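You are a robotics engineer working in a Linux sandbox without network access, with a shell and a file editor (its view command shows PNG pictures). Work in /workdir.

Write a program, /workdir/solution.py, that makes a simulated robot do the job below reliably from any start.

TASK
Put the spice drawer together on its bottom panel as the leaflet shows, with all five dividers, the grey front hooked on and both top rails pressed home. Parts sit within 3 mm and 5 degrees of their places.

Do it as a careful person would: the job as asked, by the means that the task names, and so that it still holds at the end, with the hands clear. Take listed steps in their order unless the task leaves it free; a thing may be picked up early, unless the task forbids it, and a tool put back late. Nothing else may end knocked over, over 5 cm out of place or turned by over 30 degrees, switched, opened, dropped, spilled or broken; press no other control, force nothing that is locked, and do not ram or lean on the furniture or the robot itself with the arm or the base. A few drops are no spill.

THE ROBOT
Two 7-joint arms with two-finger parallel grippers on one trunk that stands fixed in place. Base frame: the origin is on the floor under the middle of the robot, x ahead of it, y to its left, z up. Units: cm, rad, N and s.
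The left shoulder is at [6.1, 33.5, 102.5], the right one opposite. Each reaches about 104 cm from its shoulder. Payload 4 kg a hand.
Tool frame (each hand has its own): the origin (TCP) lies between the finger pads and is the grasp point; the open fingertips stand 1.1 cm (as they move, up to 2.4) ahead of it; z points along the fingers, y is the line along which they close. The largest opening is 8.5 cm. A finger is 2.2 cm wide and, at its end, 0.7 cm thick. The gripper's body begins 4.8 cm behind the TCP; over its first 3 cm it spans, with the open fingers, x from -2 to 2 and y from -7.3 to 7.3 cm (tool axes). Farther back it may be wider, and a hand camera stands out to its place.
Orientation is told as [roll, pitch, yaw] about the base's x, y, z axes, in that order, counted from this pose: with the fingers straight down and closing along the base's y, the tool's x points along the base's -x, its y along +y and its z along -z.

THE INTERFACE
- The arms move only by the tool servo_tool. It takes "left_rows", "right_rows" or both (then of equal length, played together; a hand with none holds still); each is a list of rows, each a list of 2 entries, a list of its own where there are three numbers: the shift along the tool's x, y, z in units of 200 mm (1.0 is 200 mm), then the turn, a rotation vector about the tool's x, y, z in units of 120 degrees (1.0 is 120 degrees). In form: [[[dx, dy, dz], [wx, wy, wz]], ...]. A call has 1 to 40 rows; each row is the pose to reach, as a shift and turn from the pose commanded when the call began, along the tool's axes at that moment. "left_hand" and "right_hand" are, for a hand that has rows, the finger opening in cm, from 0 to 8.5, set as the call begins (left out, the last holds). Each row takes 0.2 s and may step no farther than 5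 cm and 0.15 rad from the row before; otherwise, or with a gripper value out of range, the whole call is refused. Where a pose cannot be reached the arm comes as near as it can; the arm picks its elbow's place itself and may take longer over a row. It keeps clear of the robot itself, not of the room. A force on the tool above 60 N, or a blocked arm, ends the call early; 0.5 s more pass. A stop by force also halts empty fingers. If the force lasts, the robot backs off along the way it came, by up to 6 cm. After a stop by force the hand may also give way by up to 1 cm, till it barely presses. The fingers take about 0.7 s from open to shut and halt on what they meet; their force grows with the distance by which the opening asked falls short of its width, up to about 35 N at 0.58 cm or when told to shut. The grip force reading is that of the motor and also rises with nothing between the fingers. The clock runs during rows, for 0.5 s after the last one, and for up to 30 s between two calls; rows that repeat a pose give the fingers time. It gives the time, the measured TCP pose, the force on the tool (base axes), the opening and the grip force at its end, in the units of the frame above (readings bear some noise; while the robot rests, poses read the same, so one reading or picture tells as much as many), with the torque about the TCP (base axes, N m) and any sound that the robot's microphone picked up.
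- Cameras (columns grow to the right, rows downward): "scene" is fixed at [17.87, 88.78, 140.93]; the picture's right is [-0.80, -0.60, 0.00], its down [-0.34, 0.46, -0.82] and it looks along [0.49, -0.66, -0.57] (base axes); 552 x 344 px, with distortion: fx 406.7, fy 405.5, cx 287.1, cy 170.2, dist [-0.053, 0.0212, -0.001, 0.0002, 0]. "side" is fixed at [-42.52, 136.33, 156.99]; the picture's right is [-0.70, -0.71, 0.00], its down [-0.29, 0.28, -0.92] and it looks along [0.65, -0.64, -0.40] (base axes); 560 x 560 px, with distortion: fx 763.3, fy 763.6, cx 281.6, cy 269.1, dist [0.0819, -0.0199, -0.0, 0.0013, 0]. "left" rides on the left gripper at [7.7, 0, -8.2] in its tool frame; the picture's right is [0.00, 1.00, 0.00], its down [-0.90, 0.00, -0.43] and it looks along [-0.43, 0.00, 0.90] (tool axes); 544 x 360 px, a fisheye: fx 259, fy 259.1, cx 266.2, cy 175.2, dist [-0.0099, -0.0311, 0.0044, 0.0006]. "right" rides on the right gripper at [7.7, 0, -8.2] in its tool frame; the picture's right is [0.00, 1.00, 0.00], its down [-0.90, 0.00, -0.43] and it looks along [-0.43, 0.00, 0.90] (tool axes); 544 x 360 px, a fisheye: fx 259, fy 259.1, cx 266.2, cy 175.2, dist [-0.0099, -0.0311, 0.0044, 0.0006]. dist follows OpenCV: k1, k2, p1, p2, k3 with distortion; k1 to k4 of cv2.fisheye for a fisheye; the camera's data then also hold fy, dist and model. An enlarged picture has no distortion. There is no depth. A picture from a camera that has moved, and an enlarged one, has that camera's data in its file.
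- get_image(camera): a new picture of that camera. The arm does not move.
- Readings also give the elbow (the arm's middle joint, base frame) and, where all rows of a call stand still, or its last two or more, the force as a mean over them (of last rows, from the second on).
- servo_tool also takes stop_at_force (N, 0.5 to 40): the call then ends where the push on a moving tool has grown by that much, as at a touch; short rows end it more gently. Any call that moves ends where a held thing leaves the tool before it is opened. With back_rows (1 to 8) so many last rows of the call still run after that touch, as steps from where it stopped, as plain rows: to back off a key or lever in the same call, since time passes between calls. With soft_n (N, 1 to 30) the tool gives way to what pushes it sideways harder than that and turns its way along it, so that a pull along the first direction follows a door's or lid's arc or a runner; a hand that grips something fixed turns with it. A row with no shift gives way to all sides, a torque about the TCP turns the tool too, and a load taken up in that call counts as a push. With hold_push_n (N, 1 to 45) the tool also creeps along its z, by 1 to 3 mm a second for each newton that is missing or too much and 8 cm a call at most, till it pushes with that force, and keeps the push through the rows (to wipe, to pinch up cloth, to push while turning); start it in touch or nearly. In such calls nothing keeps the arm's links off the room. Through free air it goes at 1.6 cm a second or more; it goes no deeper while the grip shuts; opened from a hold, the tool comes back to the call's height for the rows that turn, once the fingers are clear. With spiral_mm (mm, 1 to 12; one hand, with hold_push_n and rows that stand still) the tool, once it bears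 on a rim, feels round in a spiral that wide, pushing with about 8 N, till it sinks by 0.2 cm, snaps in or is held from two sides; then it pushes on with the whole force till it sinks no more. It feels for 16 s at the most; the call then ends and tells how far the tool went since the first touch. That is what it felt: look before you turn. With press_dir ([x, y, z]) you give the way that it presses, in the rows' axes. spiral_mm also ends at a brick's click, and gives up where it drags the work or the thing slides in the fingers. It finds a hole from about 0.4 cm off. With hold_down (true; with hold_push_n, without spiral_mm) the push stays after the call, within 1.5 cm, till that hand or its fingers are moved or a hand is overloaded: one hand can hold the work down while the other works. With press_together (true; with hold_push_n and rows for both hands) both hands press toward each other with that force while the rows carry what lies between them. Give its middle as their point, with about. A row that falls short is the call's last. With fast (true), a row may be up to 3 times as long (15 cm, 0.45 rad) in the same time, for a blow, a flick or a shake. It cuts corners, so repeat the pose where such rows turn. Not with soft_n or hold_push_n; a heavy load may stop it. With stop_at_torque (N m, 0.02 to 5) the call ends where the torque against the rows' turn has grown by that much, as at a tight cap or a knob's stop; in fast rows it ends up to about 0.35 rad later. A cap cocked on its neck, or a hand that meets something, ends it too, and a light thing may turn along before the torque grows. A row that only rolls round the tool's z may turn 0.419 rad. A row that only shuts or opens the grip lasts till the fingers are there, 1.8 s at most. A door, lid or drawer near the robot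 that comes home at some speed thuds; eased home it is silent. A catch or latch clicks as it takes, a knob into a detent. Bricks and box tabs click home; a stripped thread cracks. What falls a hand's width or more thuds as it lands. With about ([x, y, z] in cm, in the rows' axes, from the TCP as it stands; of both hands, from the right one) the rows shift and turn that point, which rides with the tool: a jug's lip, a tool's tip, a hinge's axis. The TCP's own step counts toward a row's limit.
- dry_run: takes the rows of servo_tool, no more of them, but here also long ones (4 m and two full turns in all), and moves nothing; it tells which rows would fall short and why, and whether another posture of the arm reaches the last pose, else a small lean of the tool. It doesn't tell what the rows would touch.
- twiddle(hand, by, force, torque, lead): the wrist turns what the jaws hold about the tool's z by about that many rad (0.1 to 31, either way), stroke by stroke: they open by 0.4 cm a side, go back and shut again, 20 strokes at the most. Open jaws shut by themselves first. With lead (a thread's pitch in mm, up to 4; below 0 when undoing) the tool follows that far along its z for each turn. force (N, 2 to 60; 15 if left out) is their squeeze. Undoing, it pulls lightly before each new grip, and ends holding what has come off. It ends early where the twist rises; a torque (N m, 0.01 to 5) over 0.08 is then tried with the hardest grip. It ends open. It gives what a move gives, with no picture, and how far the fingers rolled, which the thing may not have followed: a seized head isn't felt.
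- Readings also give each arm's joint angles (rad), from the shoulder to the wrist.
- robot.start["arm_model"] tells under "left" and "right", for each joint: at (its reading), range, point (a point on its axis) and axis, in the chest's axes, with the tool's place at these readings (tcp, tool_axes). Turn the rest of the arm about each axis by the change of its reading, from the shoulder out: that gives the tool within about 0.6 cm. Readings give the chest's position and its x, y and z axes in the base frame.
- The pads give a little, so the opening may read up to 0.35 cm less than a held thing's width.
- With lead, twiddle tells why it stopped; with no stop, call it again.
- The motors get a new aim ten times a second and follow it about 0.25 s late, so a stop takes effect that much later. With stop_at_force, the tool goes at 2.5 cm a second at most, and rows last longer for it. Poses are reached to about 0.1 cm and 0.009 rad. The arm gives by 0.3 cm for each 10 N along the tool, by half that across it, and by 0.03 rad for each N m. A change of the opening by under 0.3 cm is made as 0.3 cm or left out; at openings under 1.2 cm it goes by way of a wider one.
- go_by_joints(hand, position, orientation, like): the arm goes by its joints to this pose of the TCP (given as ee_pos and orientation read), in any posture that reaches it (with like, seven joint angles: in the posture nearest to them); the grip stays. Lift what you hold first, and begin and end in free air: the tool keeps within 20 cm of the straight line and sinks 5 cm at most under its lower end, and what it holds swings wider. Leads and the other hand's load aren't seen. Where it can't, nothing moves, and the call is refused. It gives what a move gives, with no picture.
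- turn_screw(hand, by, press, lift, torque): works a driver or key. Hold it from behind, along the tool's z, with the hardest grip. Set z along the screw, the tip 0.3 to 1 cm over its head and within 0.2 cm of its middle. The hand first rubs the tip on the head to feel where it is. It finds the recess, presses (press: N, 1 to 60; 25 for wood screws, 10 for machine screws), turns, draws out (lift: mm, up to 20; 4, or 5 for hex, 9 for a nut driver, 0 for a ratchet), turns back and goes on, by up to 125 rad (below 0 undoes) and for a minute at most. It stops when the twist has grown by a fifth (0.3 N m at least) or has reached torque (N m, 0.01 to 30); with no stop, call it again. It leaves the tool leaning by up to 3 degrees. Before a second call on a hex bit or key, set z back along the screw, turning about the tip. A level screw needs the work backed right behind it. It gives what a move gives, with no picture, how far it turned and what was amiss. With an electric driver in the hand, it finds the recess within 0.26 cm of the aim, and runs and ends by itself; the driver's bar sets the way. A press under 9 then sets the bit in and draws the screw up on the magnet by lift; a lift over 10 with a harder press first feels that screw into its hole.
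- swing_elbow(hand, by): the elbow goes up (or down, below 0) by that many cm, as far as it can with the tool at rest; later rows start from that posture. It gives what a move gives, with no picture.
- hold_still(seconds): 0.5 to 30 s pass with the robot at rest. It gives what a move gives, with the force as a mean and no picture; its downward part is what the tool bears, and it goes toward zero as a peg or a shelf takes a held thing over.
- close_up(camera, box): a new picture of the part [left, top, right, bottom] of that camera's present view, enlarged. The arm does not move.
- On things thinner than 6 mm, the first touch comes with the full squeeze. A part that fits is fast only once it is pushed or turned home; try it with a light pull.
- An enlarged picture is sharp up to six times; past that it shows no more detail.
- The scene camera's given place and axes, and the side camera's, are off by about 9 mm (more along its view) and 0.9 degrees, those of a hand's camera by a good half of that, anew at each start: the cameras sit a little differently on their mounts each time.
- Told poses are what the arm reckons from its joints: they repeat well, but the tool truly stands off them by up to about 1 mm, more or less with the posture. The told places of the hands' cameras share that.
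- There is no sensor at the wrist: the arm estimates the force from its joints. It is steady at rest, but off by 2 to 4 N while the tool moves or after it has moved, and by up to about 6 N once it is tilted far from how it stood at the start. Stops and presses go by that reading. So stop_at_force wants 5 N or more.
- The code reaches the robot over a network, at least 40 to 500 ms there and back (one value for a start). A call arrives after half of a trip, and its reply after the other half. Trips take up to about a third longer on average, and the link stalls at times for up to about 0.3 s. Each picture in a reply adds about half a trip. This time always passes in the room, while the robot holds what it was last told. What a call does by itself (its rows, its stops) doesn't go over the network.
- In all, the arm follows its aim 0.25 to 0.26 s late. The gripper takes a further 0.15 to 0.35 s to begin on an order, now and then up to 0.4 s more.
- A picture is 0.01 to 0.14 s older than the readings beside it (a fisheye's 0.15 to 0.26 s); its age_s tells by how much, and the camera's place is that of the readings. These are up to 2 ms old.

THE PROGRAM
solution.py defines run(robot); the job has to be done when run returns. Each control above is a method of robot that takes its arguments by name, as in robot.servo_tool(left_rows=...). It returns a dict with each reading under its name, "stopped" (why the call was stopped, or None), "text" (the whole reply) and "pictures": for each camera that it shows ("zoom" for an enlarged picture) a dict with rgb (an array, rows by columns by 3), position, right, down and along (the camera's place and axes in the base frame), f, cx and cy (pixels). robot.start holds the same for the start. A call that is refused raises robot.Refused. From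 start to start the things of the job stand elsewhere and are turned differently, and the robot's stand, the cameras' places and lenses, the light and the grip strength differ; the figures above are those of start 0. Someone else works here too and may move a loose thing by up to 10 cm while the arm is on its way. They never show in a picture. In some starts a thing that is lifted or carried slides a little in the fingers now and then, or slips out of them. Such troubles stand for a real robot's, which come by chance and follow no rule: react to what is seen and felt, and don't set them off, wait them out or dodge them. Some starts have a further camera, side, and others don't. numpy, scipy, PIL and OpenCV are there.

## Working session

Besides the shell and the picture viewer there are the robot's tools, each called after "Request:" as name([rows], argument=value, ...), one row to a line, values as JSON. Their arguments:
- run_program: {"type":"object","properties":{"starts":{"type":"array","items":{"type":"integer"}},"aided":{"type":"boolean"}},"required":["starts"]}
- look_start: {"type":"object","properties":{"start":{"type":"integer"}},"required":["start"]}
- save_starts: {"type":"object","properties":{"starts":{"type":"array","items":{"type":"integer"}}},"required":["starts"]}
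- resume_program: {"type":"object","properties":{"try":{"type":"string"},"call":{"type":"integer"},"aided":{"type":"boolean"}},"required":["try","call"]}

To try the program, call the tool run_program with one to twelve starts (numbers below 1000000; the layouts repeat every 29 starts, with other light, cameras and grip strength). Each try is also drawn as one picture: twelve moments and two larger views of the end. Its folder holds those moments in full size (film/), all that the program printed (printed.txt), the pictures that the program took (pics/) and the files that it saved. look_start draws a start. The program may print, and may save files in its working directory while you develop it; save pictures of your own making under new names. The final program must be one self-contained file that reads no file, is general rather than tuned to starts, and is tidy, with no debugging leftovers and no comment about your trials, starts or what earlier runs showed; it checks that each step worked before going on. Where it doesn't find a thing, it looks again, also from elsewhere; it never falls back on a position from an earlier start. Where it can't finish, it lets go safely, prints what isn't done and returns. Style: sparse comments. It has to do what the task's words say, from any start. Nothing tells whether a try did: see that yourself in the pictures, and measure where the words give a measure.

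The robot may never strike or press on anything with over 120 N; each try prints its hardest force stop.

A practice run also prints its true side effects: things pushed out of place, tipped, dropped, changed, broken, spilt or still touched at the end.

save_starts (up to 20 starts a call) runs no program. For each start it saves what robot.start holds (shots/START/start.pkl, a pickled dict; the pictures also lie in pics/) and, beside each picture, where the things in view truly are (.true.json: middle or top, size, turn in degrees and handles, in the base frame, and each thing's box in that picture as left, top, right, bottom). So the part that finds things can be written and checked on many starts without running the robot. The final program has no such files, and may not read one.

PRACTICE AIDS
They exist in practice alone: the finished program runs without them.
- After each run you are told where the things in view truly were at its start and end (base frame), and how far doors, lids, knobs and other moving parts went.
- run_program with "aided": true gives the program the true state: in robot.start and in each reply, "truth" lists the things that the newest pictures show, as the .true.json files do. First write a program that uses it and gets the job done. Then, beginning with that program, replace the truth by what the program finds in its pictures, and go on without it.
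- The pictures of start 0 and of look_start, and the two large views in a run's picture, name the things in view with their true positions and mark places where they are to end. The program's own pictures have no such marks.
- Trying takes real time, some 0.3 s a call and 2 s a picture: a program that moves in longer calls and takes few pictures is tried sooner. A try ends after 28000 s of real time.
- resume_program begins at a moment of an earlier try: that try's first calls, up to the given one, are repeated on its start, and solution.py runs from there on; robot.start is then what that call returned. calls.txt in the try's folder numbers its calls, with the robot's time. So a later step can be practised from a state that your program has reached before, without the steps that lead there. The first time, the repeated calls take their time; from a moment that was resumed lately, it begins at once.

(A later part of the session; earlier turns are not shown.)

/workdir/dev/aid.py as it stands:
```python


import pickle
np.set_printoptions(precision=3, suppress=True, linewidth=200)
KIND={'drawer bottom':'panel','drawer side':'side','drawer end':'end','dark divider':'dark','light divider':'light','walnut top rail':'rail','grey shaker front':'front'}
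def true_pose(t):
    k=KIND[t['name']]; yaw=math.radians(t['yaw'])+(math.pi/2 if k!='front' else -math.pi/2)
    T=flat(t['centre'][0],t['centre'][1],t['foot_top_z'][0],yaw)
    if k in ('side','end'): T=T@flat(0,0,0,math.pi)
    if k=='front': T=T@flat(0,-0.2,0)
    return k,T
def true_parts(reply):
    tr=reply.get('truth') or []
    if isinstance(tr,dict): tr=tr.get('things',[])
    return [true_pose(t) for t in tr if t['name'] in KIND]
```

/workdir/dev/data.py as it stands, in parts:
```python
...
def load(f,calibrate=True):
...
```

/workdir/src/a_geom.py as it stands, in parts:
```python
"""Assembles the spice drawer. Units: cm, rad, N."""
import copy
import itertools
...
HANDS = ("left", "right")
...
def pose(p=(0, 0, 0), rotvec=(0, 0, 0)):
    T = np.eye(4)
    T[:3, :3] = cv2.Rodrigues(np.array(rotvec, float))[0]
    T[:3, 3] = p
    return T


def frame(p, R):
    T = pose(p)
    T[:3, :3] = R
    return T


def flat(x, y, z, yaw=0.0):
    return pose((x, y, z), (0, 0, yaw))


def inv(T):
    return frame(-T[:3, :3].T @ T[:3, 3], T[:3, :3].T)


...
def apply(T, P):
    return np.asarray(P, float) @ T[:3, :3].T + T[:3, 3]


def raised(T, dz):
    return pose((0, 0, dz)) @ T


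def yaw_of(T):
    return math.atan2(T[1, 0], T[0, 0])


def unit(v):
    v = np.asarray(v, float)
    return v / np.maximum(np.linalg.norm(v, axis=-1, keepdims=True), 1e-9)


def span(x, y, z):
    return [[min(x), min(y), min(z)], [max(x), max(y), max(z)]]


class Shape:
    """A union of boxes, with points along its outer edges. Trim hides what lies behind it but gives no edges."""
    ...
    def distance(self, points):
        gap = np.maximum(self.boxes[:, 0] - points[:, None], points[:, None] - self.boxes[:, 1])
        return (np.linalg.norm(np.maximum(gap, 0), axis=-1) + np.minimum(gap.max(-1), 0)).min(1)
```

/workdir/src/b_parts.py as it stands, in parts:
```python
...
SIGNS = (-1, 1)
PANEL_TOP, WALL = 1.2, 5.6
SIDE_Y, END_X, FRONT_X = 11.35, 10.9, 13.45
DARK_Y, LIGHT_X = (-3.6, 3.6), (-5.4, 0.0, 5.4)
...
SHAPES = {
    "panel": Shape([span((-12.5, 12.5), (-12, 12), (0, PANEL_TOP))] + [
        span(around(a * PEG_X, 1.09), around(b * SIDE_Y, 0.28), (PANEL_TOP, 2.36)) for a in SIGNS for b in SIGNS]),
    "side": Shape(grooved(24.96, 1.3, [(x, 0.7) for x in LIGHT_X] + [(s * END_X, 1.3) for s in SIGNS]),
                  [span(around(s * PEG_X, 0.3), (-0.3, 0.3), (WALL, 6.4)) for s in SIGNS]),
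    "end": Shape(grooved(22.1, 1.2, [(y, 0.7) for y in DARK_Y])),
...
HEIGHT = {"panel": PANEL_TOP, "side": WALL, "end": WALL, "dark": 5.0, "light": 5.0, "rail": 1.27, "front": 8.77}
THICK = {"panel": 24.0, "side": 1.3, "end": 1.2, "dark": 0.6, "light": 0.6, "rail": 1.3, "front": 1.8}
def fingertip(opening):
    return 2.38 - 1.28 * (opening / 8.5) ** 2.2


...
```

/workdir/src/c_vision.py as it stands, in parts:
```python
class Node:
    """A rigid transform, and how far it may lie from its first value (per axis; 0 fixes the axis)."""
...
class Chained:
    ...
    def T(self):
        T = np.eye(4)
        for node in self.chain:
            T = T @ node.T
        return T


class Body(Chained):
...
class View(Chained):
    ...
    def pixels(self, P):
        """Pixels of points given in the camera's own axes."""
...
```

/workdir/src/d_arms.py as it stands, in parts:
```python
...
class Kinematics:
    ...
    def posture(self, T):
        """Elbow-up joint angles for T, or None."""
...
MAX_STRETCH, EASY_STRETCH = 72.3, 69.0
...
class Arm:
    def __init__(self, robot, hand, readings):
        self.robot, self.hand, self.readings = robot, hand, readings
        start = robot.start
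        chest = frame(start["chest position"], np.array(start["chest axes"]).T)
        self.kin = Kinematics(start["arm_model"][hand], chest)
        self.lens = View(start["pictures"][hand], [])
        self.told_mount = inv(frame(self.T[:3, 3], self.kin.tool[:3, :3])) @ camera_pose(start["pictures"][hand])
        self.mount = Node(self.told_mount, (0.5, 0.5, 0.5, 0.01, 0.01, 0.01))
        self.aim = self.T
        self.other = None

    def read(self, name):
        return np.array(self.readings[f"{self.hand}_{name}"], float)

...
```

```bash
cd /workdir; cat > src/f_plan.py <<'E'


QUARTER = math.pi / 2
# Places on the panel, in the order of the leaflet. The front takes either of its two.
SEATS = {
    "side": [flat(0, s * SIDE_Y, PANEL_TOP, (1 + s) * QUARTER) for s in SIGNS],
    "end": [flat(s * END_X, 0, PANEL_TOP, s * QUARTER) for s in SIGNS],
    "dark": [flat(0, y, PANEL_TOP) for y in DARK_Y],
    "light": [flat(x, 0, PANEL_TOP, QUARTER) for x in LIGHT_X],
    "front": [flat(s * FRONT_X, 0, 0.25, s * QUARTER) for s in SIGNS],
    "rail": [flat(0, s * SIDE_Y, PANEL_TOP + WALL) for s in SIGNS],
}
COUNT = {"side": 2, "end": 2, "dark": 2, "light": 3, "front": 1, "rail": 2}
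# How far above its seat a part first meets the others, and which of them guide it.
ENTRY = {"side": 1.2, "end": 5.6, "dark": 5.6, "light": 5.6, "front": 1.4, "rail": 0.8}
GUIDE = {"side": None, "end": "side", "dark": "end", "light": "side", "front": "end", "rail": "side"}
RACKED, RACK_FLOOR, RACK_TOP = ("side", "end", "dark", "light"), 0.8, 2.2
RACK = Shape([], [span((-12.5, 12.5), (-1.9, 1.9), (0, RACK_TOP))])

Move = collections.namedtuple("Move", "cost arm part goal grasp")


def hand_pose(p, heading, tilt):
    """The fingers point down and, by tilt, toward the heading; the camera rides on that side."""
    c, s = math.cos(tilt), math.sin(tilt)
    return flat(*p, heading) @ frame((0, 0, 0), np.array([[c, 0, s], [0, -1, 0], [s, 0, -c]]))


def grasps(arm, kind):
    """Tool poses on a part's upper edge, each with a cost. The camera should see the part's far end."""
    found = []
    for s, tilt, ahead in itertools.product(SIGNS, (0.4, 0.55, 0.7, 0.85), (0,) if kind == "light" else (-2.5, 0, 2.5)):
        z = HEIGHT[kind] + 0.7 * (kind == "front")
        if kind == "rail":
            z = 0.2 + fingertip(THICK[kind]) * math.cos(tilt) + 1.1 * math.sin(tilt)
        G = hand_pose((s * (ahead - 1.3 * math.sin(tilt)), 0, z), (1 - s) * QUARTER, tilt)
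        row = arm.lens.pixels(apply(inv(G @ arm.told_mount), (s * SHAPES[kind].hi[0], 0, HEIGHT[kind])))[1]
        found.append((10 * (tilt - 0.6) ** 2 + 0.3 * abs(ahead) + np.clip((14 - row) / 6, 0, 5), G))
    return found


def strain(arm, T, rise):
    """What it costs the arm to work between T and a pose above it."""
    way = apply(T, arm.kin.wrist) - arm.kin.shoulder
    stretch = max(np.linalg.norm(way), np.linalg.norm(way + (0, 0, rise)))
    if stretch > MAX_STRETCH or np.linalg.norm(way) < 33:
        return math.inf
    turn = abs(math.remainder(yaw_of(T) - math.atan2(way[1], way[0]), 2 * math.pi))
    return max(stretch - 64, 0) ** 2 / 20 + max(turn - 1.5, 0) ** 2


def best_move(arms, part, goals):
    """The easiest way for one arm to take the part and set it at one of the goals, or None."""
    rise, options = ENTRY[part.kind] + 0.6, []
    if part.kind in ("dark", "light", "rail"):
        goals = list(goals) + [goal @ flat(0, 0, 0, math.pi) for goal in goals]
    for arm in arms:
        for cost, G in grasps(arm, part.kind):
            cost += strain(arm, part.T @ G, 4) / 2 + (0 if arm.calibrated else 1.5)
            options += [Move(cost + strain(arm, goal @ G, rise), arm, part, goal, G) for goal in goals]
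    for move in sorted((m for m in options if m.cost < math.inf), key=lambda m: m.cost)[:30]:
        poses = [part.T, raised(part.T, 4), move.goal, raised(move.goal, rise)]
        if all(move.arm.kin.posture(T @ move.grasp) is not None for T in poses):
            return move
    return None


def share_out(arms, parts, goals):
    """Moves that take the parts to the goals, as many as can be and the hardest first."""
    table = [[best_move(arms, part, [goal]) for goal in goals] for part in parts]
    plans = [[table[i][j] for i, j in zip(some, order) if table[i][j]]
             for some in itertools.combinations(range(len(parts)), min(len(parts), len(goals)))
             for order in itertools.permutations(range(len(goals)), len(some))]
    return sorted(min(plans, key=lambda plan: (-len(plan), sum(m.cost for m in plan))), key=lambda m: -m.cost)


def room(shape, T, obstacles):
    """The least gap between the lower edges of a shape at T and the obstacles."""
    P = apply(T, shape.points[shape.points[:, 2] < 0.1][::2] + (0, 0, 1))
    return min([b.shape.distance(apply(inv(b.T), P)).min() for b in obstacles], default=9.0)


def working_place(arm, T, obstacles):
    """Where to slide the panel so that the arm reaches all walls and the front has room."""
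    holds = {kind: grasps(arm, kind) for kind in ("side", "end", "front")}

    def effort(kind, goal):
        return min(min(cost + strain(arm, goal @ G, ENTRY[kind] + 0.6) for cost, G in holds[kind]), 30)

    def cost(shift):
        there = pose(shift) @ T
        gaps = [room(SHAPES["panel"], pose(t * np.array(shift)) @ T, obstacles) for t in (0, 0.33, 0.67, 1)]
        front = min(effort("front", there @ seat) + 10 * max(1 - room(SHAPES["front"], there @ seat, obstacles), 0)
                    for seat in SEATS["front"])
        walls = max(effort(kind, there @ seat) for kind in ("side", "end") for seat in SEATS[kind])
        return walls + front / 2 + 15 * max(min(1, gaps[0]) - min(gaps), 0) + 0.5 * np.linalg.norm(shift) + any(shift)

    return pose(min(itertools.product(range(0, -15, -1), range(-4, 5), (0,)), key=cost)) @ T
E
sed -i 's/^import copy$/import collections\nimport copy/' src/a_geom.py
python3 - <<'E'
s=open('/workdir/src/d_arms.py').read()
s=s.replace("        self.other = None\n","        self.other, self.calibrated = None, False\n")
open('/workdir/src/d_arms.py','w').write(s)
E
cat > dev/t9.py <<'E'
import pickle,glob,json,sys,os,time
for f in sorted(glob.glob('/workdir/src/[a-f]_*.py')): exec(open(f).read())
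exec(open('/workdir/dev/aid.py').read())
class R: pass
for s in ([int(a) for a in sys.argv[1:]] or range(29)):
    things={}
    for f in sorted(glob.glob(f'/workdir/shots/{s}/pics/*.true.json')):
        for t in json.load(open(f))['things']: things[(t['name'],tuple(t['centre']))]=t
    r=R(); r.start=pickle.load(open(f'/workdir/shots/{s}/start.pkl','rb'))
    arms=[Arm(r,h,dict(r.start)) for h in HANDS]; arms[0].calibrated=True
    bodies=[Body(SHAPES[k],[Node(T)],k) for k,T in true_parts({'truth':list(things.values())})]
    P=[b for b in bodies if b.kind=='panel'][0].T
    racks=[Body(RACK,[Node(raised(b.T,-0.8))]) for b in bodies if b.kind in RACKED]
    t=time.time()
    W=working_place(arms[0],P,racks)
    line=f"{s:2d} {P[0,3]:.0f},{P[1,3]:.0f} y{math.degrees(yaw_of(P)):.0f} d{(W-P)[:2,3]} room {room(SHAPES['panel'],P,racks):.1f}>{room(SHAPES['panel'],W,racks):.1f} ({time.time()-t:.1f}s)"
    for kind in SEATS:
        parts=[b for b in bodies if b.kind==kind]
        goals=[W@x for x in SEATS[kind]]
        if kind=='front': goals=[g for g in goals if room(SHAPES['front'],g,racks)>0.5]
        plan=share_out(arms,parts,goals)
        line+=f" |{kind[:2]}"
        for m in plan:
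            G=m.grasp; tilt=math.acos(-G[2,2])
            line+=f" {m.arm.hand[0].upper()}{m.cost:.1f}/{max(m.arm.kin.stretch(raised(m.goal@G,ENTRY[kind]+.6)),0):.0f}"
            m.arm.calibrated=True
        if len(plan)<COUNT[kind]: line+=' MISSING'
    print(line,f'{time.time()-t:.1f}s',flush=True)
E
python3 dev/t9.py
```

```text
 0 71,13 y-1 d[-8.  0.] room 2.9>3.1 (0.4s) |si L0.1/38 L0.1/48 |en L1.3/69 L0.0/48 |da L0.5/41 L0.1/44 |li L1.1/63 L0.2/58 L0.0/53 |fr L0.8/60 |ra R2.4/66 R1.5/54 0.7s
 1 64,20 y-10 d[-4.  0.] room 2.6>2.7 (0.4s) |si L0.1/36 L0.1/38 |en L1.2/69 L0.2/48 |da L0.0/41 L0.0/40 |li L0.1/53 L0.1/58 L0.1/63 |fr L0.3/46 |ra L0.1/36 L0.0/43 0.7s
 2 65,9 y6 d[0. 0.] room 2.2>2.2 (0.4s) |si L0.1/40 L0.1/54 |en L1.0/68 L0.0/48 |da L0.0/53 L0.0/48 |li L0.1/64 L0.0/53 L0.0/59 |fr L1.3/67 |ra R1.6/64 R1.5/53 0.7s
 3 67,29 y-94 d[-5.  1.] room 1.9>1.2 (0.4s) |si L2.0/69 L0.3/49 |en L0.0/42 L0.0/42 |da L0.2/56 L0.1/62 |li L0.0/41 L0.0/40 L0.0/40 |fr MISSING |ra L2.7/70 R1.5/64 0.7s
 4 65,13 y-179 d[0. 0.] room 2.1>2.1 (0.4s) |si L0.1/39 L0.1/50 |en L1.9/70 L0.0/49 |da L0.0/50 L0.0/46 |li L0.1/64 L0.0/60 L0.0/54 |fr L0.8/62 |ra R1.5/55 L0.2/40 0.7s
 5 58,15 y-95 d[0. 0.] room 1.9>1.9 (0.4s) |si L0.3/66 L0.2/43 |en L0.0/45 L0.0/38 |da L0.0/51 L0.0/58 |li L0.1/39 L0.0/39 L0.0/40 |fr L0.1/34 |ra L1.5/66 L1.1/43 0.7s
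 6 66,14 y-10 d[-6.  0.] room 4.0>4.0 (0.4s) |si L0.1/36 L0.1/41 |en L1.4/69 L0.1/48 |da L0.1/37 L0.0/43 |li L0.3/64 L0.1/53 L0.1/58 |fr L0.5/53 |ra R4.5/71 R1.5/54 0.7s
 7 63,23 y-1 d[0. 0.] room 1.8>1.8 (0.4s) |si L0.1/37 L0.1/42 |en L1.6/69 L0.1/48 |da L0.0/44 L0.0/42 |li L0.1/53 L0.1/59 L0.1/64 |fr L0.5/53 |ra L0.2/37 L0.2/42 0.6s
 8 59,17 y-99 d[0. 0.] room 3.0>3.0 (0.4s) |si L0.8/67 L0.2/45 |en L0.0/43 L0.0/39 |da L0.1/53 L0.1/60 |li L0.0/39 L0.0/40 L0.0/41 |fr L0.1/35 |ra R2.1/67 L0.5/46 0.8s
 9 60,27 y-80 d[0. 0.] room 2.0>2.0 (0.4s) |si L0.1/41 L0.1/64 |en L0.0/45 L0.0/37 |da L0.0/50 L0.0/57 |li L0.0/38 L0.0/40 L0.0/42 |fr L0.8/39 |ra R1.5/62 L0.0/64 0.7s
10 68,14 y82 d[-7.  0.] room 1.5>1.6 (0.4s) |si L1.5/69 L0.2/47 |en L0.0/47 L0.0/42 |da L0.1/55 L0.1/62 |li L0.1/38 L0.0/45 L0.0/43 |fr L0.1/37 |ra R2.4/66 R1.5/53 0.7s
11 73,15 y101 d[-5.  0.] room 2.2>2.3 (0.4s) |si L1.4/69 L0.1/47 |en L0.0/58 L0.0/46 |da L0.2/55 L0.0/63 |li L0.6/44 L0.1/47 L0.0/54 |fr L0.1/40 |ra L3.6/69 R1.5/62 0.6s
12 68,17 y3 d[0. 0.] room 1.4>1.4 (0.4s) |si L0.1/41 L0.1/51 |en L3.5/72 L0.0/51 |da L0.1/48 L0.0/51 |li L0.6/67 L0.0/62 L0.0/56 |fr L0.7/62 |ra R1.5/60 L0.2/41 0.6s
13 72,19 y90 d[-9. -1.] room 3.7>2.7 (0.4s) |si L1.2/69 L0.1/46 |en L0.0/49 L0.0/42 |da L0.1/61 L0.0/54 |li L0.2/38 L0.0/46 L0.0/44 |fr L0.1/46 |ra L1.7/69 L1.3/47 0.7s
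14 66,15 y1 d[0. 0.] room 1.6>1.6 (0.4s) |si L0.8/55 L0.1/40 |en L2.7/71 L0.0/50 |da L0.3/42 L0.0/49 |li L1.0/65 L0.1/60 L0.0/55 |fr L0.7/61 |ra R1.5/57 L0.3/40 0.7s
15 68,13 y3 d[0. 0.] room 1.9>1.9 (0.4s) |si L0.1/42 L0.1/53 |en L3.4/72 L0.0/51 |da L0.1/45 L0.0/52 |li L0.6/67 L0.0/62 L0.0/57 |fr L0.8/65 |ra R1.5/58 L1.5/38 0.6s
16 67,22 y0 d[-4.  0.] room 3.2>3.3 (0.4s) |si L0.1/36 L0.1/42 |en L1.2/69 L0.1/47 |da L0.0/44 L0.0/42 |li L0.1/53 L0.1/58 L0.1/63 |fr L0.5/45 |ra L0.6/36 L0.3/43 0.7s
17 66,15 y2 d[0. 0.] room 3.3>3.3 (0.4s) |si L0.1/39 L0.1/50 |en L2.0/70 L0.0/49 |da L0.0/49 L0.0/46 |li L0.1/65 L0.0/60 L0.0/55 |fr L0.1/46 |ra R1.5/57 L0.2/40 0.6s
18 71,25 y5 d[-7. -1.] room 2.0>1.2 (0.4s) |si L0.1/36 L0.1/44 |en L1.1/69 L0.0/47 |da L0.0/45 L0.0/43 |li L0.0/52 L0.0/58 L0.0/63 |fr L0.7/56 |ra L0.8/41 L0.1/37 0.6s
19 67,23 y2 d[0. 0.] room 3.5>3.5 (0.4s) |si L0.1/40 L0.1/46 |en L3.5/72 L0.1/51 |da L0.0/47 L0.0/45 |li L0.5/67 L0.1/56 L0.0/61 |fr L0.6/58 |ra R1.5/63 L0.5/40 0.6s
20 59,8 y0 d[0. 0.] room 2.3>2.3 (0.4s) |si L0.8/41 L0.8/53 |en L0.1/65 L0.0/44 |da L0.0/47 L0.0/43 |li L0.1/54 L0.0/49 L0.0/60 |fr L0.5/67 |ra R1.5/48 L0.2/35 0.8s
21 55,14 y-175 d[0. 0.] room 1.9>1.9 (0.4s) |si L0.8/36 L0.1/44 |en L0.0/39 L0.0/60 |da L0.0/38 L0.0/42 |li L0.0/54 L0.0/49 L0.0/44 |fr L0.1/61 |ra R1.6/63 L0.1/44 0.8s
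22 61,18 y-1 d[0. 0.] room 1.9>1.9 (0.4s) |si L0.1/35 L0.1/43 |en L0.5/67 L0.0/46 |da L0.0/44 L0.0/41 |li L0.0/51 L0.0/56 L0.0/62 |fr L0.2/43 |ra R1.5/56 L0.1/35 0.7s
23 70,34 y8 d[-6. -2.] room 2.1>5.1 (0.4s) |si L0.1/36 L0.1/42 |en L1.4/69 L0.1/48 |da L0.0/43 L0.0/42 |li L0.1/53 L0.1/58 L0.1/64 |fr L1.0/46 |ra L0.2/37 L0.1/46 0.6s
24 74,15 y-168 d[-6.  0.] room 1.9>1.8 (0.4s) |si L0.1/41 L0.1/56 |en L1.4/69 L0.0/49 |da L0.1/51 L0.0/50 |li L0.4/64 L0.1/54 L0.0/59 |fr L1.9/68 |ra L1.8/38 R1.5/59 0.6s
25 68,10 y4 d[0. 0.] room 3.0>3.0 (0.4s) |si L0.1/43 L0.1/55 |en L3.0/72 L0.0/51 |da L0.8/47 L0.1/51 |li L1.6/66 L0.3/61 L0.0/57 |fr L0.1/47 |ra R1.9/66 R1.5/55 0.6s
26 58,30 y-8 d[0. 0.] room 3.4>3.4 (0.4s) |si L0.8/39 L0.1/35 |en L0.2/44 L0.1/65 |da L0.0/36 L0.0/37 |li L0.1/49 L0.1/54 L0.1/60 |fr L0.5/46 |ra L0.0/37 L0.0/39 0.6s
27 68,21 y-179 d[-5.  0.] room 2.6>2.9 (0.4s) |si L0.1/36 L0.1/44 |en L1.2/69 L0.0/47 |da L0.0/43 L0.0/45 |li L0.1/53 L0.0/58 L0.0/63 |fr L1.6/58 |ra R1.5/59 L1.2/37 0.6s
28 69,32 y-14 d[-4.  0.] room 1.3>1.5 (0.4s) |si L0.1/44 L0.1/37 |en L1.2/69 L0.0/48 |da L0.0/43 L0.0/45 |li L0.0/53 L0.0/58 L0.0/63 |fr L1.5/58 |ra L0.0/41 L0.0/48 0.6s
```

```bash
cd /workdir; cat >> dev/t9.py <<'E'
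    if len(sys.argv)>1:
        fr=[b for b in bodies if b.kind=='front'][0]
        for x in SEATS['front']:
            m=best_move(arms,fr,[W@x]); print((W@x)[:2,3],room(SHAPES['front'],W@x,racks),m and m.cost)
E
python3 dev/t9.py 3 5 8 9 10 11 13 | cut -c1-100
```

```text
 3 67,29 y-94 d[-5.  1.] room 1.9>1.2 (0.4s) |si L2.0/69 L0.3/49 |en L0.0/42 L0.0/42 |da L0.2/56 L0.
[62.638 43.417] -0.5626379996276611 0.30794259227601767
[60.762 16.583] 5.080698183803209 None
 5 58,15 y-95 d[0. 0.] room 1.9>1.9 (0.4s) |si L0.3/66 L0.2/43 |en L0.0/45 L0.0/38 |da L0.0/51 L0.0/
[59.472 28.599] 2.952309710974936 0.09999999999999995
[57.128  1.801] -0.0659743155193051 4.52099577764247
 8 59,17 y-99 d[0. 0.] room 3.0>3.0 (0.4s) |si L0.8/67 L0.2/45 |en L0.0/43 L0.0/39 |da L0.1/53 L0.1/
[60.904 30.384] 3.294101807407428 0.09999999999999995
[56.696  3.816] 1.0472094210092036 4.1658785282017075
 9 60,27 y-80 d[0. 0.] room 2.0>2.0 (0.4s) |si L0.1/41 L0.1/64 |en L0.0/45 L0.0/37 |da L0.0/50 L0.0/
[57.764 40.346] 1.244959952393829 0.7749999999999999
[62.436 13.854] 0.0019792330506853695 4.472139239874285
10 68,14 y82 d[-7.  0.] room 1.5>1.6 (0.4s) |si L1.5/69 L0.2/47 |en L0.0/47 L0.0/42 |da L0.1/55 L0.1
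[59.128  0.781] -0.32778214745885226 None
[62.872 27.419] 2.762289258730828 0.09999999999999995
11 73,15 y101 d[-5.  0.] room 2.2>2.3 (0.4s) |si L1.4/69 L0.1/47 |en L0.0/58 L0.0/46 |da L0.2/55 L0.
[70.266  1.697] 0.5175817251742616 None
[65.134 28.103] 1.6219322287590345 0.09999999999999995
13 72,19 y90 d[-9. -1.] room 3.7>2.7 (0.4s) |si L1.2/69 L0.1/46 |en L0.0/49 L0.0/42 |da L0.1/61 L0.0
[63.    4.95] 0.8599999999999999 0.09999999999999995
[63.   31.85] 3.3420199869713474 None
```

```bash
cd /workdir; python3 - <<'E'
s=open('/workdir/src/f_plan.py').read()
i=s.index('def grasps(')
s=s[:i]+'''@functools.cache
def grasps(arm, kind):
    """Costs and tool poses of the grasps on a part's upper edge. The camera should see the part's far end."""
    costs, poses = [], []
    for s, tilt, ahead in itertools.product(SIGNS, (0.4, 0.55, 0.7, 0.85), (0,) if kind == "light" else (-2.5, 0, 2.5)):
        z = HEIGHT[kind] + 0.7 * (kind == "front")
        if kind == "rail":
            z = 0.2 + fingertip(THICK[kind]) * math.cos(tilt) + 1.1 * math.sin(tilt)
        G = hand_pose((s * (ahead - 1.3 * math.sin(tilt)), 0, z), (1 - s) * QUARTER, tilt)
        row = arm.lens.pixels(apply(inv(G @ arm.told_mount), (s * SHAPES[kind].hi[0], 0, HEIGHT[kind])))[1]
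        costs.append(10 * (tilt - 0.6) ** 2 + 0.3 * abs(ahead) + np.clip((14 - row) / 6, 0, 5))
        poses.append(G)
    return np.array(costs), np.array(poses)


def strain(arm, T, rise):
    """What it costs the arm to work between each of the poses T and a pose above it."""
    way = T[:, :3, :3] @ arm.kin.wrist + T[:, :3, 3] - arm.kin.shoulder
    low, high = np.linalg.norm(way, axis=1), np.linalg.norm(way + (0, 0, rise), axis=1)
    stretch = np.maximum(low, high)
    turn = np.arccos(np.clip((unit(T[:, :2, 0]) * unit(way[:, :2])).sum(1), -1, 1))
    cost = np.maximum(stretch - 64, 0) ** 2 / 30 + np.maximum(stretch - 69.5, 0) ** 2 + np.maximum(turn - 1.5, 0) ** 2
    return np.where((stretch > MAX_STRETCH) | (low < 33), np.inf, cost)


def moves(arms, part, goal):
    """For each arm and each way round that the part fits: the arm, the goal, and the costs and poses of the grasps."""
    for arm in arms:
        costs, G = grasps(arm, part.kind)
        costs = costs + strain(arm, part.T @ G, 4) / 3 + (0 if arm.calibrated else 1)
        for turn in (0, math.pi) if part.kind in ("dark", "light", "rail") else (0,):
            turned = goal @ flat(0, 0, 0, turn)
            yield arm, turned, costs + strain(arm, turned @ G, ENTRY[part.kind] + 0.6), G


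def best_move(arms, part, goal):
    """The easiest way for one arm to take the part and set it at the goal, or None."""
    options = [Move(cost, arm, part, turned, G) for arm, turned, costs, poses in moves(arms, part, goal)
               for cost, G in zip(costs, poses) if cost < math.inf]
    for move in sorted(options, key=lambda m: m.cost)[:30]:
        poses = [part.T, raised(part.T, 4), move.goal, raised(move.goal, ENTRY[part.kind] + 0.6)]
        if all(move.arm.kin.posture(T @ move.grasp) is not None for T in poses):
            return move
    return None


def share_out(arms, parts, goals):
    """Moves that take the parts to the goals, as many as can be and the hardest first."""
    table = [[best_move(arms, part, goal) for goal in goals] for part in parts]
    plans = [[table[i][j] for i, j in zip(some, order) if table[i][j]]
             for some in itertools.combinations(range(len(parts)), min(len(parts), len(goals)))
             for order in itertools.permutations(range(len(goals)), len(some))]
    return sorted(min(plans, key=lambda plan: (-len(plan), sum(m.cost for m in plan))), key=lambda m: -m.cost)


def room(shape, T, obstacles):
    """The least gap between the lower edges of a shape at T and the obstacles."""
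    P = apply(T, shape.points[shape.points[:, 2] < 0.1][::2] + (0, 0, 1))
    return min([b.shape.distance(apply(inv(b.T), P)).min() for b in obstacles], default=9.0)


def working_place(arms, T, parts, seats, obstacles):
    """Where to slide the panel so that the parts can be brought to their seats and the front has room."""

    def effort(kind, goal):
        costs = [c.min() for part in parts if part.kind == kind for _, _, c, _ in moves(arms, part, goal)]
        crowding = max(1.2 - room(SHAPES[kind], goal, obstacles), 0) if kind == "front" else 0
        return min(costs + [30]) + 12 * crowding if costs else 0

    def cost(shift):
        there = pose(shift) @ T
        gaps = [room(SHAPES["panel"], pose(t * np.array(shift)) @ T, obstacles) for t in (0, 0.33, 0.67, 1)]
        work = sum((min if kind == "front" else max)(effort(kind, there @ seat) for seat in free)
                   for kind, free in seats.items() if free)
        return work + 15 * max(min(1.2, gaps[0]) - min(gaps), 0) + 0.7 * np.linalg.norm(shift) + any(shift)

    return pose(min(itertools.product(range(0, -15, -1), range(-5, 6), (0,)), key=cost)) @ T
'''
open('/workdir/src/f_plan.py','w').write(s)
s=open('/workdir/src/a_geom.py').read()
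s=s.replace("import copy\n","import copy\nimport functools\n")
open('/workdir/src/a_geom.py','w').write(s)
s=open('/workdir/dev/t9.py').read()
s=s.replace("working_place(arms[0],P,racks)","working_place(arms,P,[b for b in bodies if b.kind!='rail'],SEATS,racks)").replace("fr,[W@x]","fr,W@x")
open('/workdir/dev/t9.py','w').write(s)
E
python3 dev/t9.py
```

```text
 0 71,13 y-1 d[-7.  0.] room 2.9>3.1 (1.1s) |si L0.1/39 L0.1/49 |en L1.4/70 L0.0/49 |da L0.3/42 L0.1/49 |li L0.9/64 L0.1/59 L0.0/54 |fr L0.7/61 |ra R1.9/69 R1.0/54 1.3s
 1 64,20 y-10 d[-3.  0.] room 2.6>2.7 (1.1s) |si L0.1/37 L0.1/39 |en L1.2/70 L0.1/49 |da L0.0/42 L0.0/41 |li L0.1/54 L0.1/59 L0.1/64 |fr L0.3/47 |ra L0.1/37 L0.0/43 1.3s
 2 65,9 y6 d[0. 0.] room 2.2>2.2 (1.1s) |si L0.1/40 L0.1/54 |en L0.7/68 L0.0/48 |da L0.0/53 L0.0/48 |li L0.0/64 L0.0/53 L0.0/59 |fr L1.2/67 |ra R1.1/64 R1.0/53 1.3s
 3 67,29 y-94 d[-4. -1.] room 1.9>3.1 (1.1s) |si L2.1/70 L0.3/50 |en L0.0/43 L0.0/43 |da L0.2/57 L0.1/63 |li L0.0/42 L0.0/41 L0.0/42 |fr L0.2/39 |ra L4.6/71 R1.0/64 1.3s
 4 65,13 y-179 d[0. 0.] room 2.1>2.1 (1.2s) |si L0.1/39 L0.1/50 |en L1.5/70 L0.0/49 |da L0.0/50 L0.0/46 |li L0.1/64 L0.0/60 L0.0/54 |fr L0.8/62 |ra R1.0/55 L0.2/40 1.3s
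 5 58,15 y-95 d[0. 0.] room 1.9>1.9 (1.2s) |si L0.2/66 L0.2/43 |en L0.0/45 L0.0/38 |da L0.0/51 L0.0/58 |li L0.1/42 L0.0/39 L0.0/40 |fr L0.1/34 |ra R1.0/52 L0.7/66 1.4s
 6 66,14 y-10 d[-6.  0.] room 4.0>4.0 (1.2s) |si L0.1/36 L0.1/41 |en L0.9/69 L0.1/48 |da L0.1/42 L0.0/43 |li L0.2/64 L0.1/53 L0.1/58 |fr L0.5/53 |ra R4.1/70 R1.0/54 1.4s
 7 63,23 y-1 d[-1.  1.] room 1.8>2.7 (1.2s) |si L0.1/36 L0.1/41 |en L0.8/69 L0.1/47 |da L0.0/42 L0.0/41 |li L0.1/53 L0.1/58 L0.1/63 |fr L0.5/52 |ra L0.2/36 L0.1/41 1.4s
 8 59,17 y-99 d[0. 0.] room 3.0>3.0 (1.2s) |si L0.6/67 L0.2/45 |en L0.0/43 L0.0/39 |da L0.1/53 L0.1/60 |li L0.0/39 L0.0/40 L0.0/41 |fr L0.1/35 |ra R1.0/53 L0.7/68 1.4s
 9 60,27 y-80 d[0. 0.] room 2.0>2.0 (1.2s) |si L0.1/41 L0.1/64 |en L0.0/45 L0.0/37 |da L0.0/50 L0.0/57 |li L0.0/38 L0.0/40 L0.0/42 |fr L0.8/39 |ra R1.0/62 L0.0/64 1.4s
10 68,14 y82 d[-7.  0.] room 1.5>1.6 (1.2s) |si L1.1/69 L0.2/47 |en L0.0/47 L0.0/42 |da L0.1/55 L0.1/62 |li L0.1/38 L0.0/45 L0.0/43 |fr L0.1/37 |ra R1.7/68 R1.0/53 1.4s
11 73,15 y101 d[-5.  0.] room 2.2>2.3 (1.2s) |si L1.0/69 L0.1/47 |en L0.0/58 L0.0/46 |da L0.1/55 L0.0/63 |li L0.3/44 L0.1/47 L0.0/54 |fr L0.1/40 |ra L3.2/69 R1.0/62 1.3s
12 68,17 y3 d[-3.  0.] room 1.4>1.7 (1.2s) |si L0.1/38 L0.1/48 |en L1.0/69 L0.0/48 |da L0.1/45 L0.0/48 |li L0.2/64 L0.0/59 L0.0/54 |fr L0.7/60 |ra R1.0/58 L0.1/38 1.3s
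13 72,19 y90 d[-8.  0.] room 3.7>3.7 (1.2s) |si L1.3/70 L0.2/47 |en L0.0/49 L0.0/43 |da L0.1/55 L0.0/63 |li L0.1/39 L0.0/46 L0.0/45 |fr L0.1/47 |ra L1.7/70 L1.0/48 1.4s
14 66,15 y1 d[-2.  0.] room 1.6>1.5 (1.2s) |si L0.8/53 L0.1/38 |en L1.0/69 L0.0/48 |da L0.2/41 L0.0/48 |li L0.5/63 L0.1/59 L0.0/53 |fr L0.7/60 |ra R1.0/56 L0.2/38 1.4s
15 68,13 y3 d[-3.  0.] room 1.9>2.0 (1.2s) |si L0.1/39 L0.1/50 |en L1.0/69 L0.0/48 |da L0.1/42 L0.0/50 |li L0.2/64 L0.0/59 L0.0/54 |fr L0.8/62 |ra R1.0/55 L1.0/35 1.4s
16 67,22 y0 d[-3.  0.] room 3.2>3.2 (1.2s) |si L0.1/37 L0.1/43 |en L1.2/70 L0.1/48 |da L0.0/45 L0.0/43 |li L0.1/54 L0.1/59 L0.1/64 |fr L0.3/46 |ra L0.3/37 L0.2/43 1.4s
17 66,15 y2 d[0. 0.] room 3.3>3.3 (1.2s) |si L0.1/39 L0.1/50 |en L1.9/70 L0.0/49 |da L0.0/49 L0.0/46 |li L0.1/65 L0.1/55 L0.0/60 |fr L0.1/46 |ra R1.0/57 L0.1/40 1.4s
18 71,25 y5 d[-6.  0.] room 2.0>2.1 (1.2s) |si L0.1/37 L0.1/45 |en L1.2/70 L0.0/48 |da L0.0/46 L0.0/43 |li L0.0/54 L0.0/59 L0.0/64 |fr L0.6/56 |ra L0.4/38 L0.1/45 1.4s
19 67,23 y2 d[-3.  0.] room 3.5>3.7 (1.2s) |si L0.1/37 L0.1/43 |en L1.0/69 L0.1/48 |da L0.0/45 L0.0/43 |li L0.1/59 L0.1/53 L0.0/64 |fr L0.6/55 |ra R1.0/61 L0.3/37 1.3s
20 59,8 y0 d[0. 0.] room 2.3>2.3 (1.2s) |si L0.8/41 L0.8/53 |en L0.1/65 L0.0/44 |da L0.0/47 L0.0/43 |li L0.1/60 L0.0/49 L0.0/54 |fr L0.4/67 |ra R1.0/48 L0.2/35 1.5s
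21 55,14 y-175 d[0. 0.] room 1.9>1.9 (1.2s) |si L0.8/36 L0.1/44 |en L0.0/39 L0.0/60 |da L0.0/38 L0.0/42 |li L0.0/54 L0.0/49 L0.0/44 |fr L0.1/61 |ra R1.0/49 L0.1/34 1.5s
22 61,18 y-1 d[0. 0.] room 1.9>1.9 (1.2s) |si L0.1/35 L0.1/43 |en L0.4/67 L0.0/46 |da L0.0/44 L0.0/41 |li L0.0/51 L0.0/56 L0.0/62 |fr L0.2/43 |ra R1.0/56 L0.1/40 1.5s
23 70,34 y8 d[-6. -1.] room 2.1>4.1 (1.2s) |si L0.1/37 L0.1/41 |en L1.0/69 L0.1/48 |da L0.0/43 L0.0/42 |li L0.1/53 L0.1/59 L0.1/64 |fr L0.6/46 |ra L0.2/37 L0.1/45 1.4s
24 74,15 y-168 d[-6.  1.] room 1.9>2.2 (1.2s) |si L0.1/41 L0.1/55 |en L1.0/69 L0.0/49 |da L0.1/50 L0.0/49 |li L0.2/64 L0.0/54 L0.0/59 |fr L1.4/67 |ra L1.6/36 R1.0/59 1.3s
25 68,10 y4 d[-2.  0.] room 3.0>2.9 (1.2s) |si L0.1/41 L0.1/54 |en L1.2/70 L0.0/49 |da L0.4/45 L0.1/49 |li R1.0/62 L0.2/64 L0.0/60 |fr L0.1/45 |ra R0.2/65 R0.0/54 1.3s
26 58,30 y-8 d[0. 0.] room 3.4>3.4 (1.2s) |si L0.8/39 L0.1/35 |en L0.2/44 L0.1/65 |da L0.0/36 L0.0/37 |li L0.1/49 L0.1/54 L0.1/60 |fr L0.5/46 |ra L0.0/37 L0.0/39 1.4s
27 68,21 y-179 d[-4.  0.] room 2.6>2.9 (1.2s) |si L0.1/37 L0.1/45 |en L1.3/70 L0.0/48 |da L0.0/43 L0.0/46 |li L0.1/54 L0.0/64 L0.0/59 |fr L1.4/58 |ra R1.0/60 L0.9/34 1.4s
28 69,32 y-14 d[-4.  0.] room 1.3>1.5 (1.2s) |si L0.1/44 L0.1/37 |en L0.8/69 L0.0/48 |da L0.0/43 L0.0/45 |li L0.0/53 L0.0/58 L0.0/63 |fr L1.2/56 |ra L0.0/41 L0.0/48 1.4s
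```

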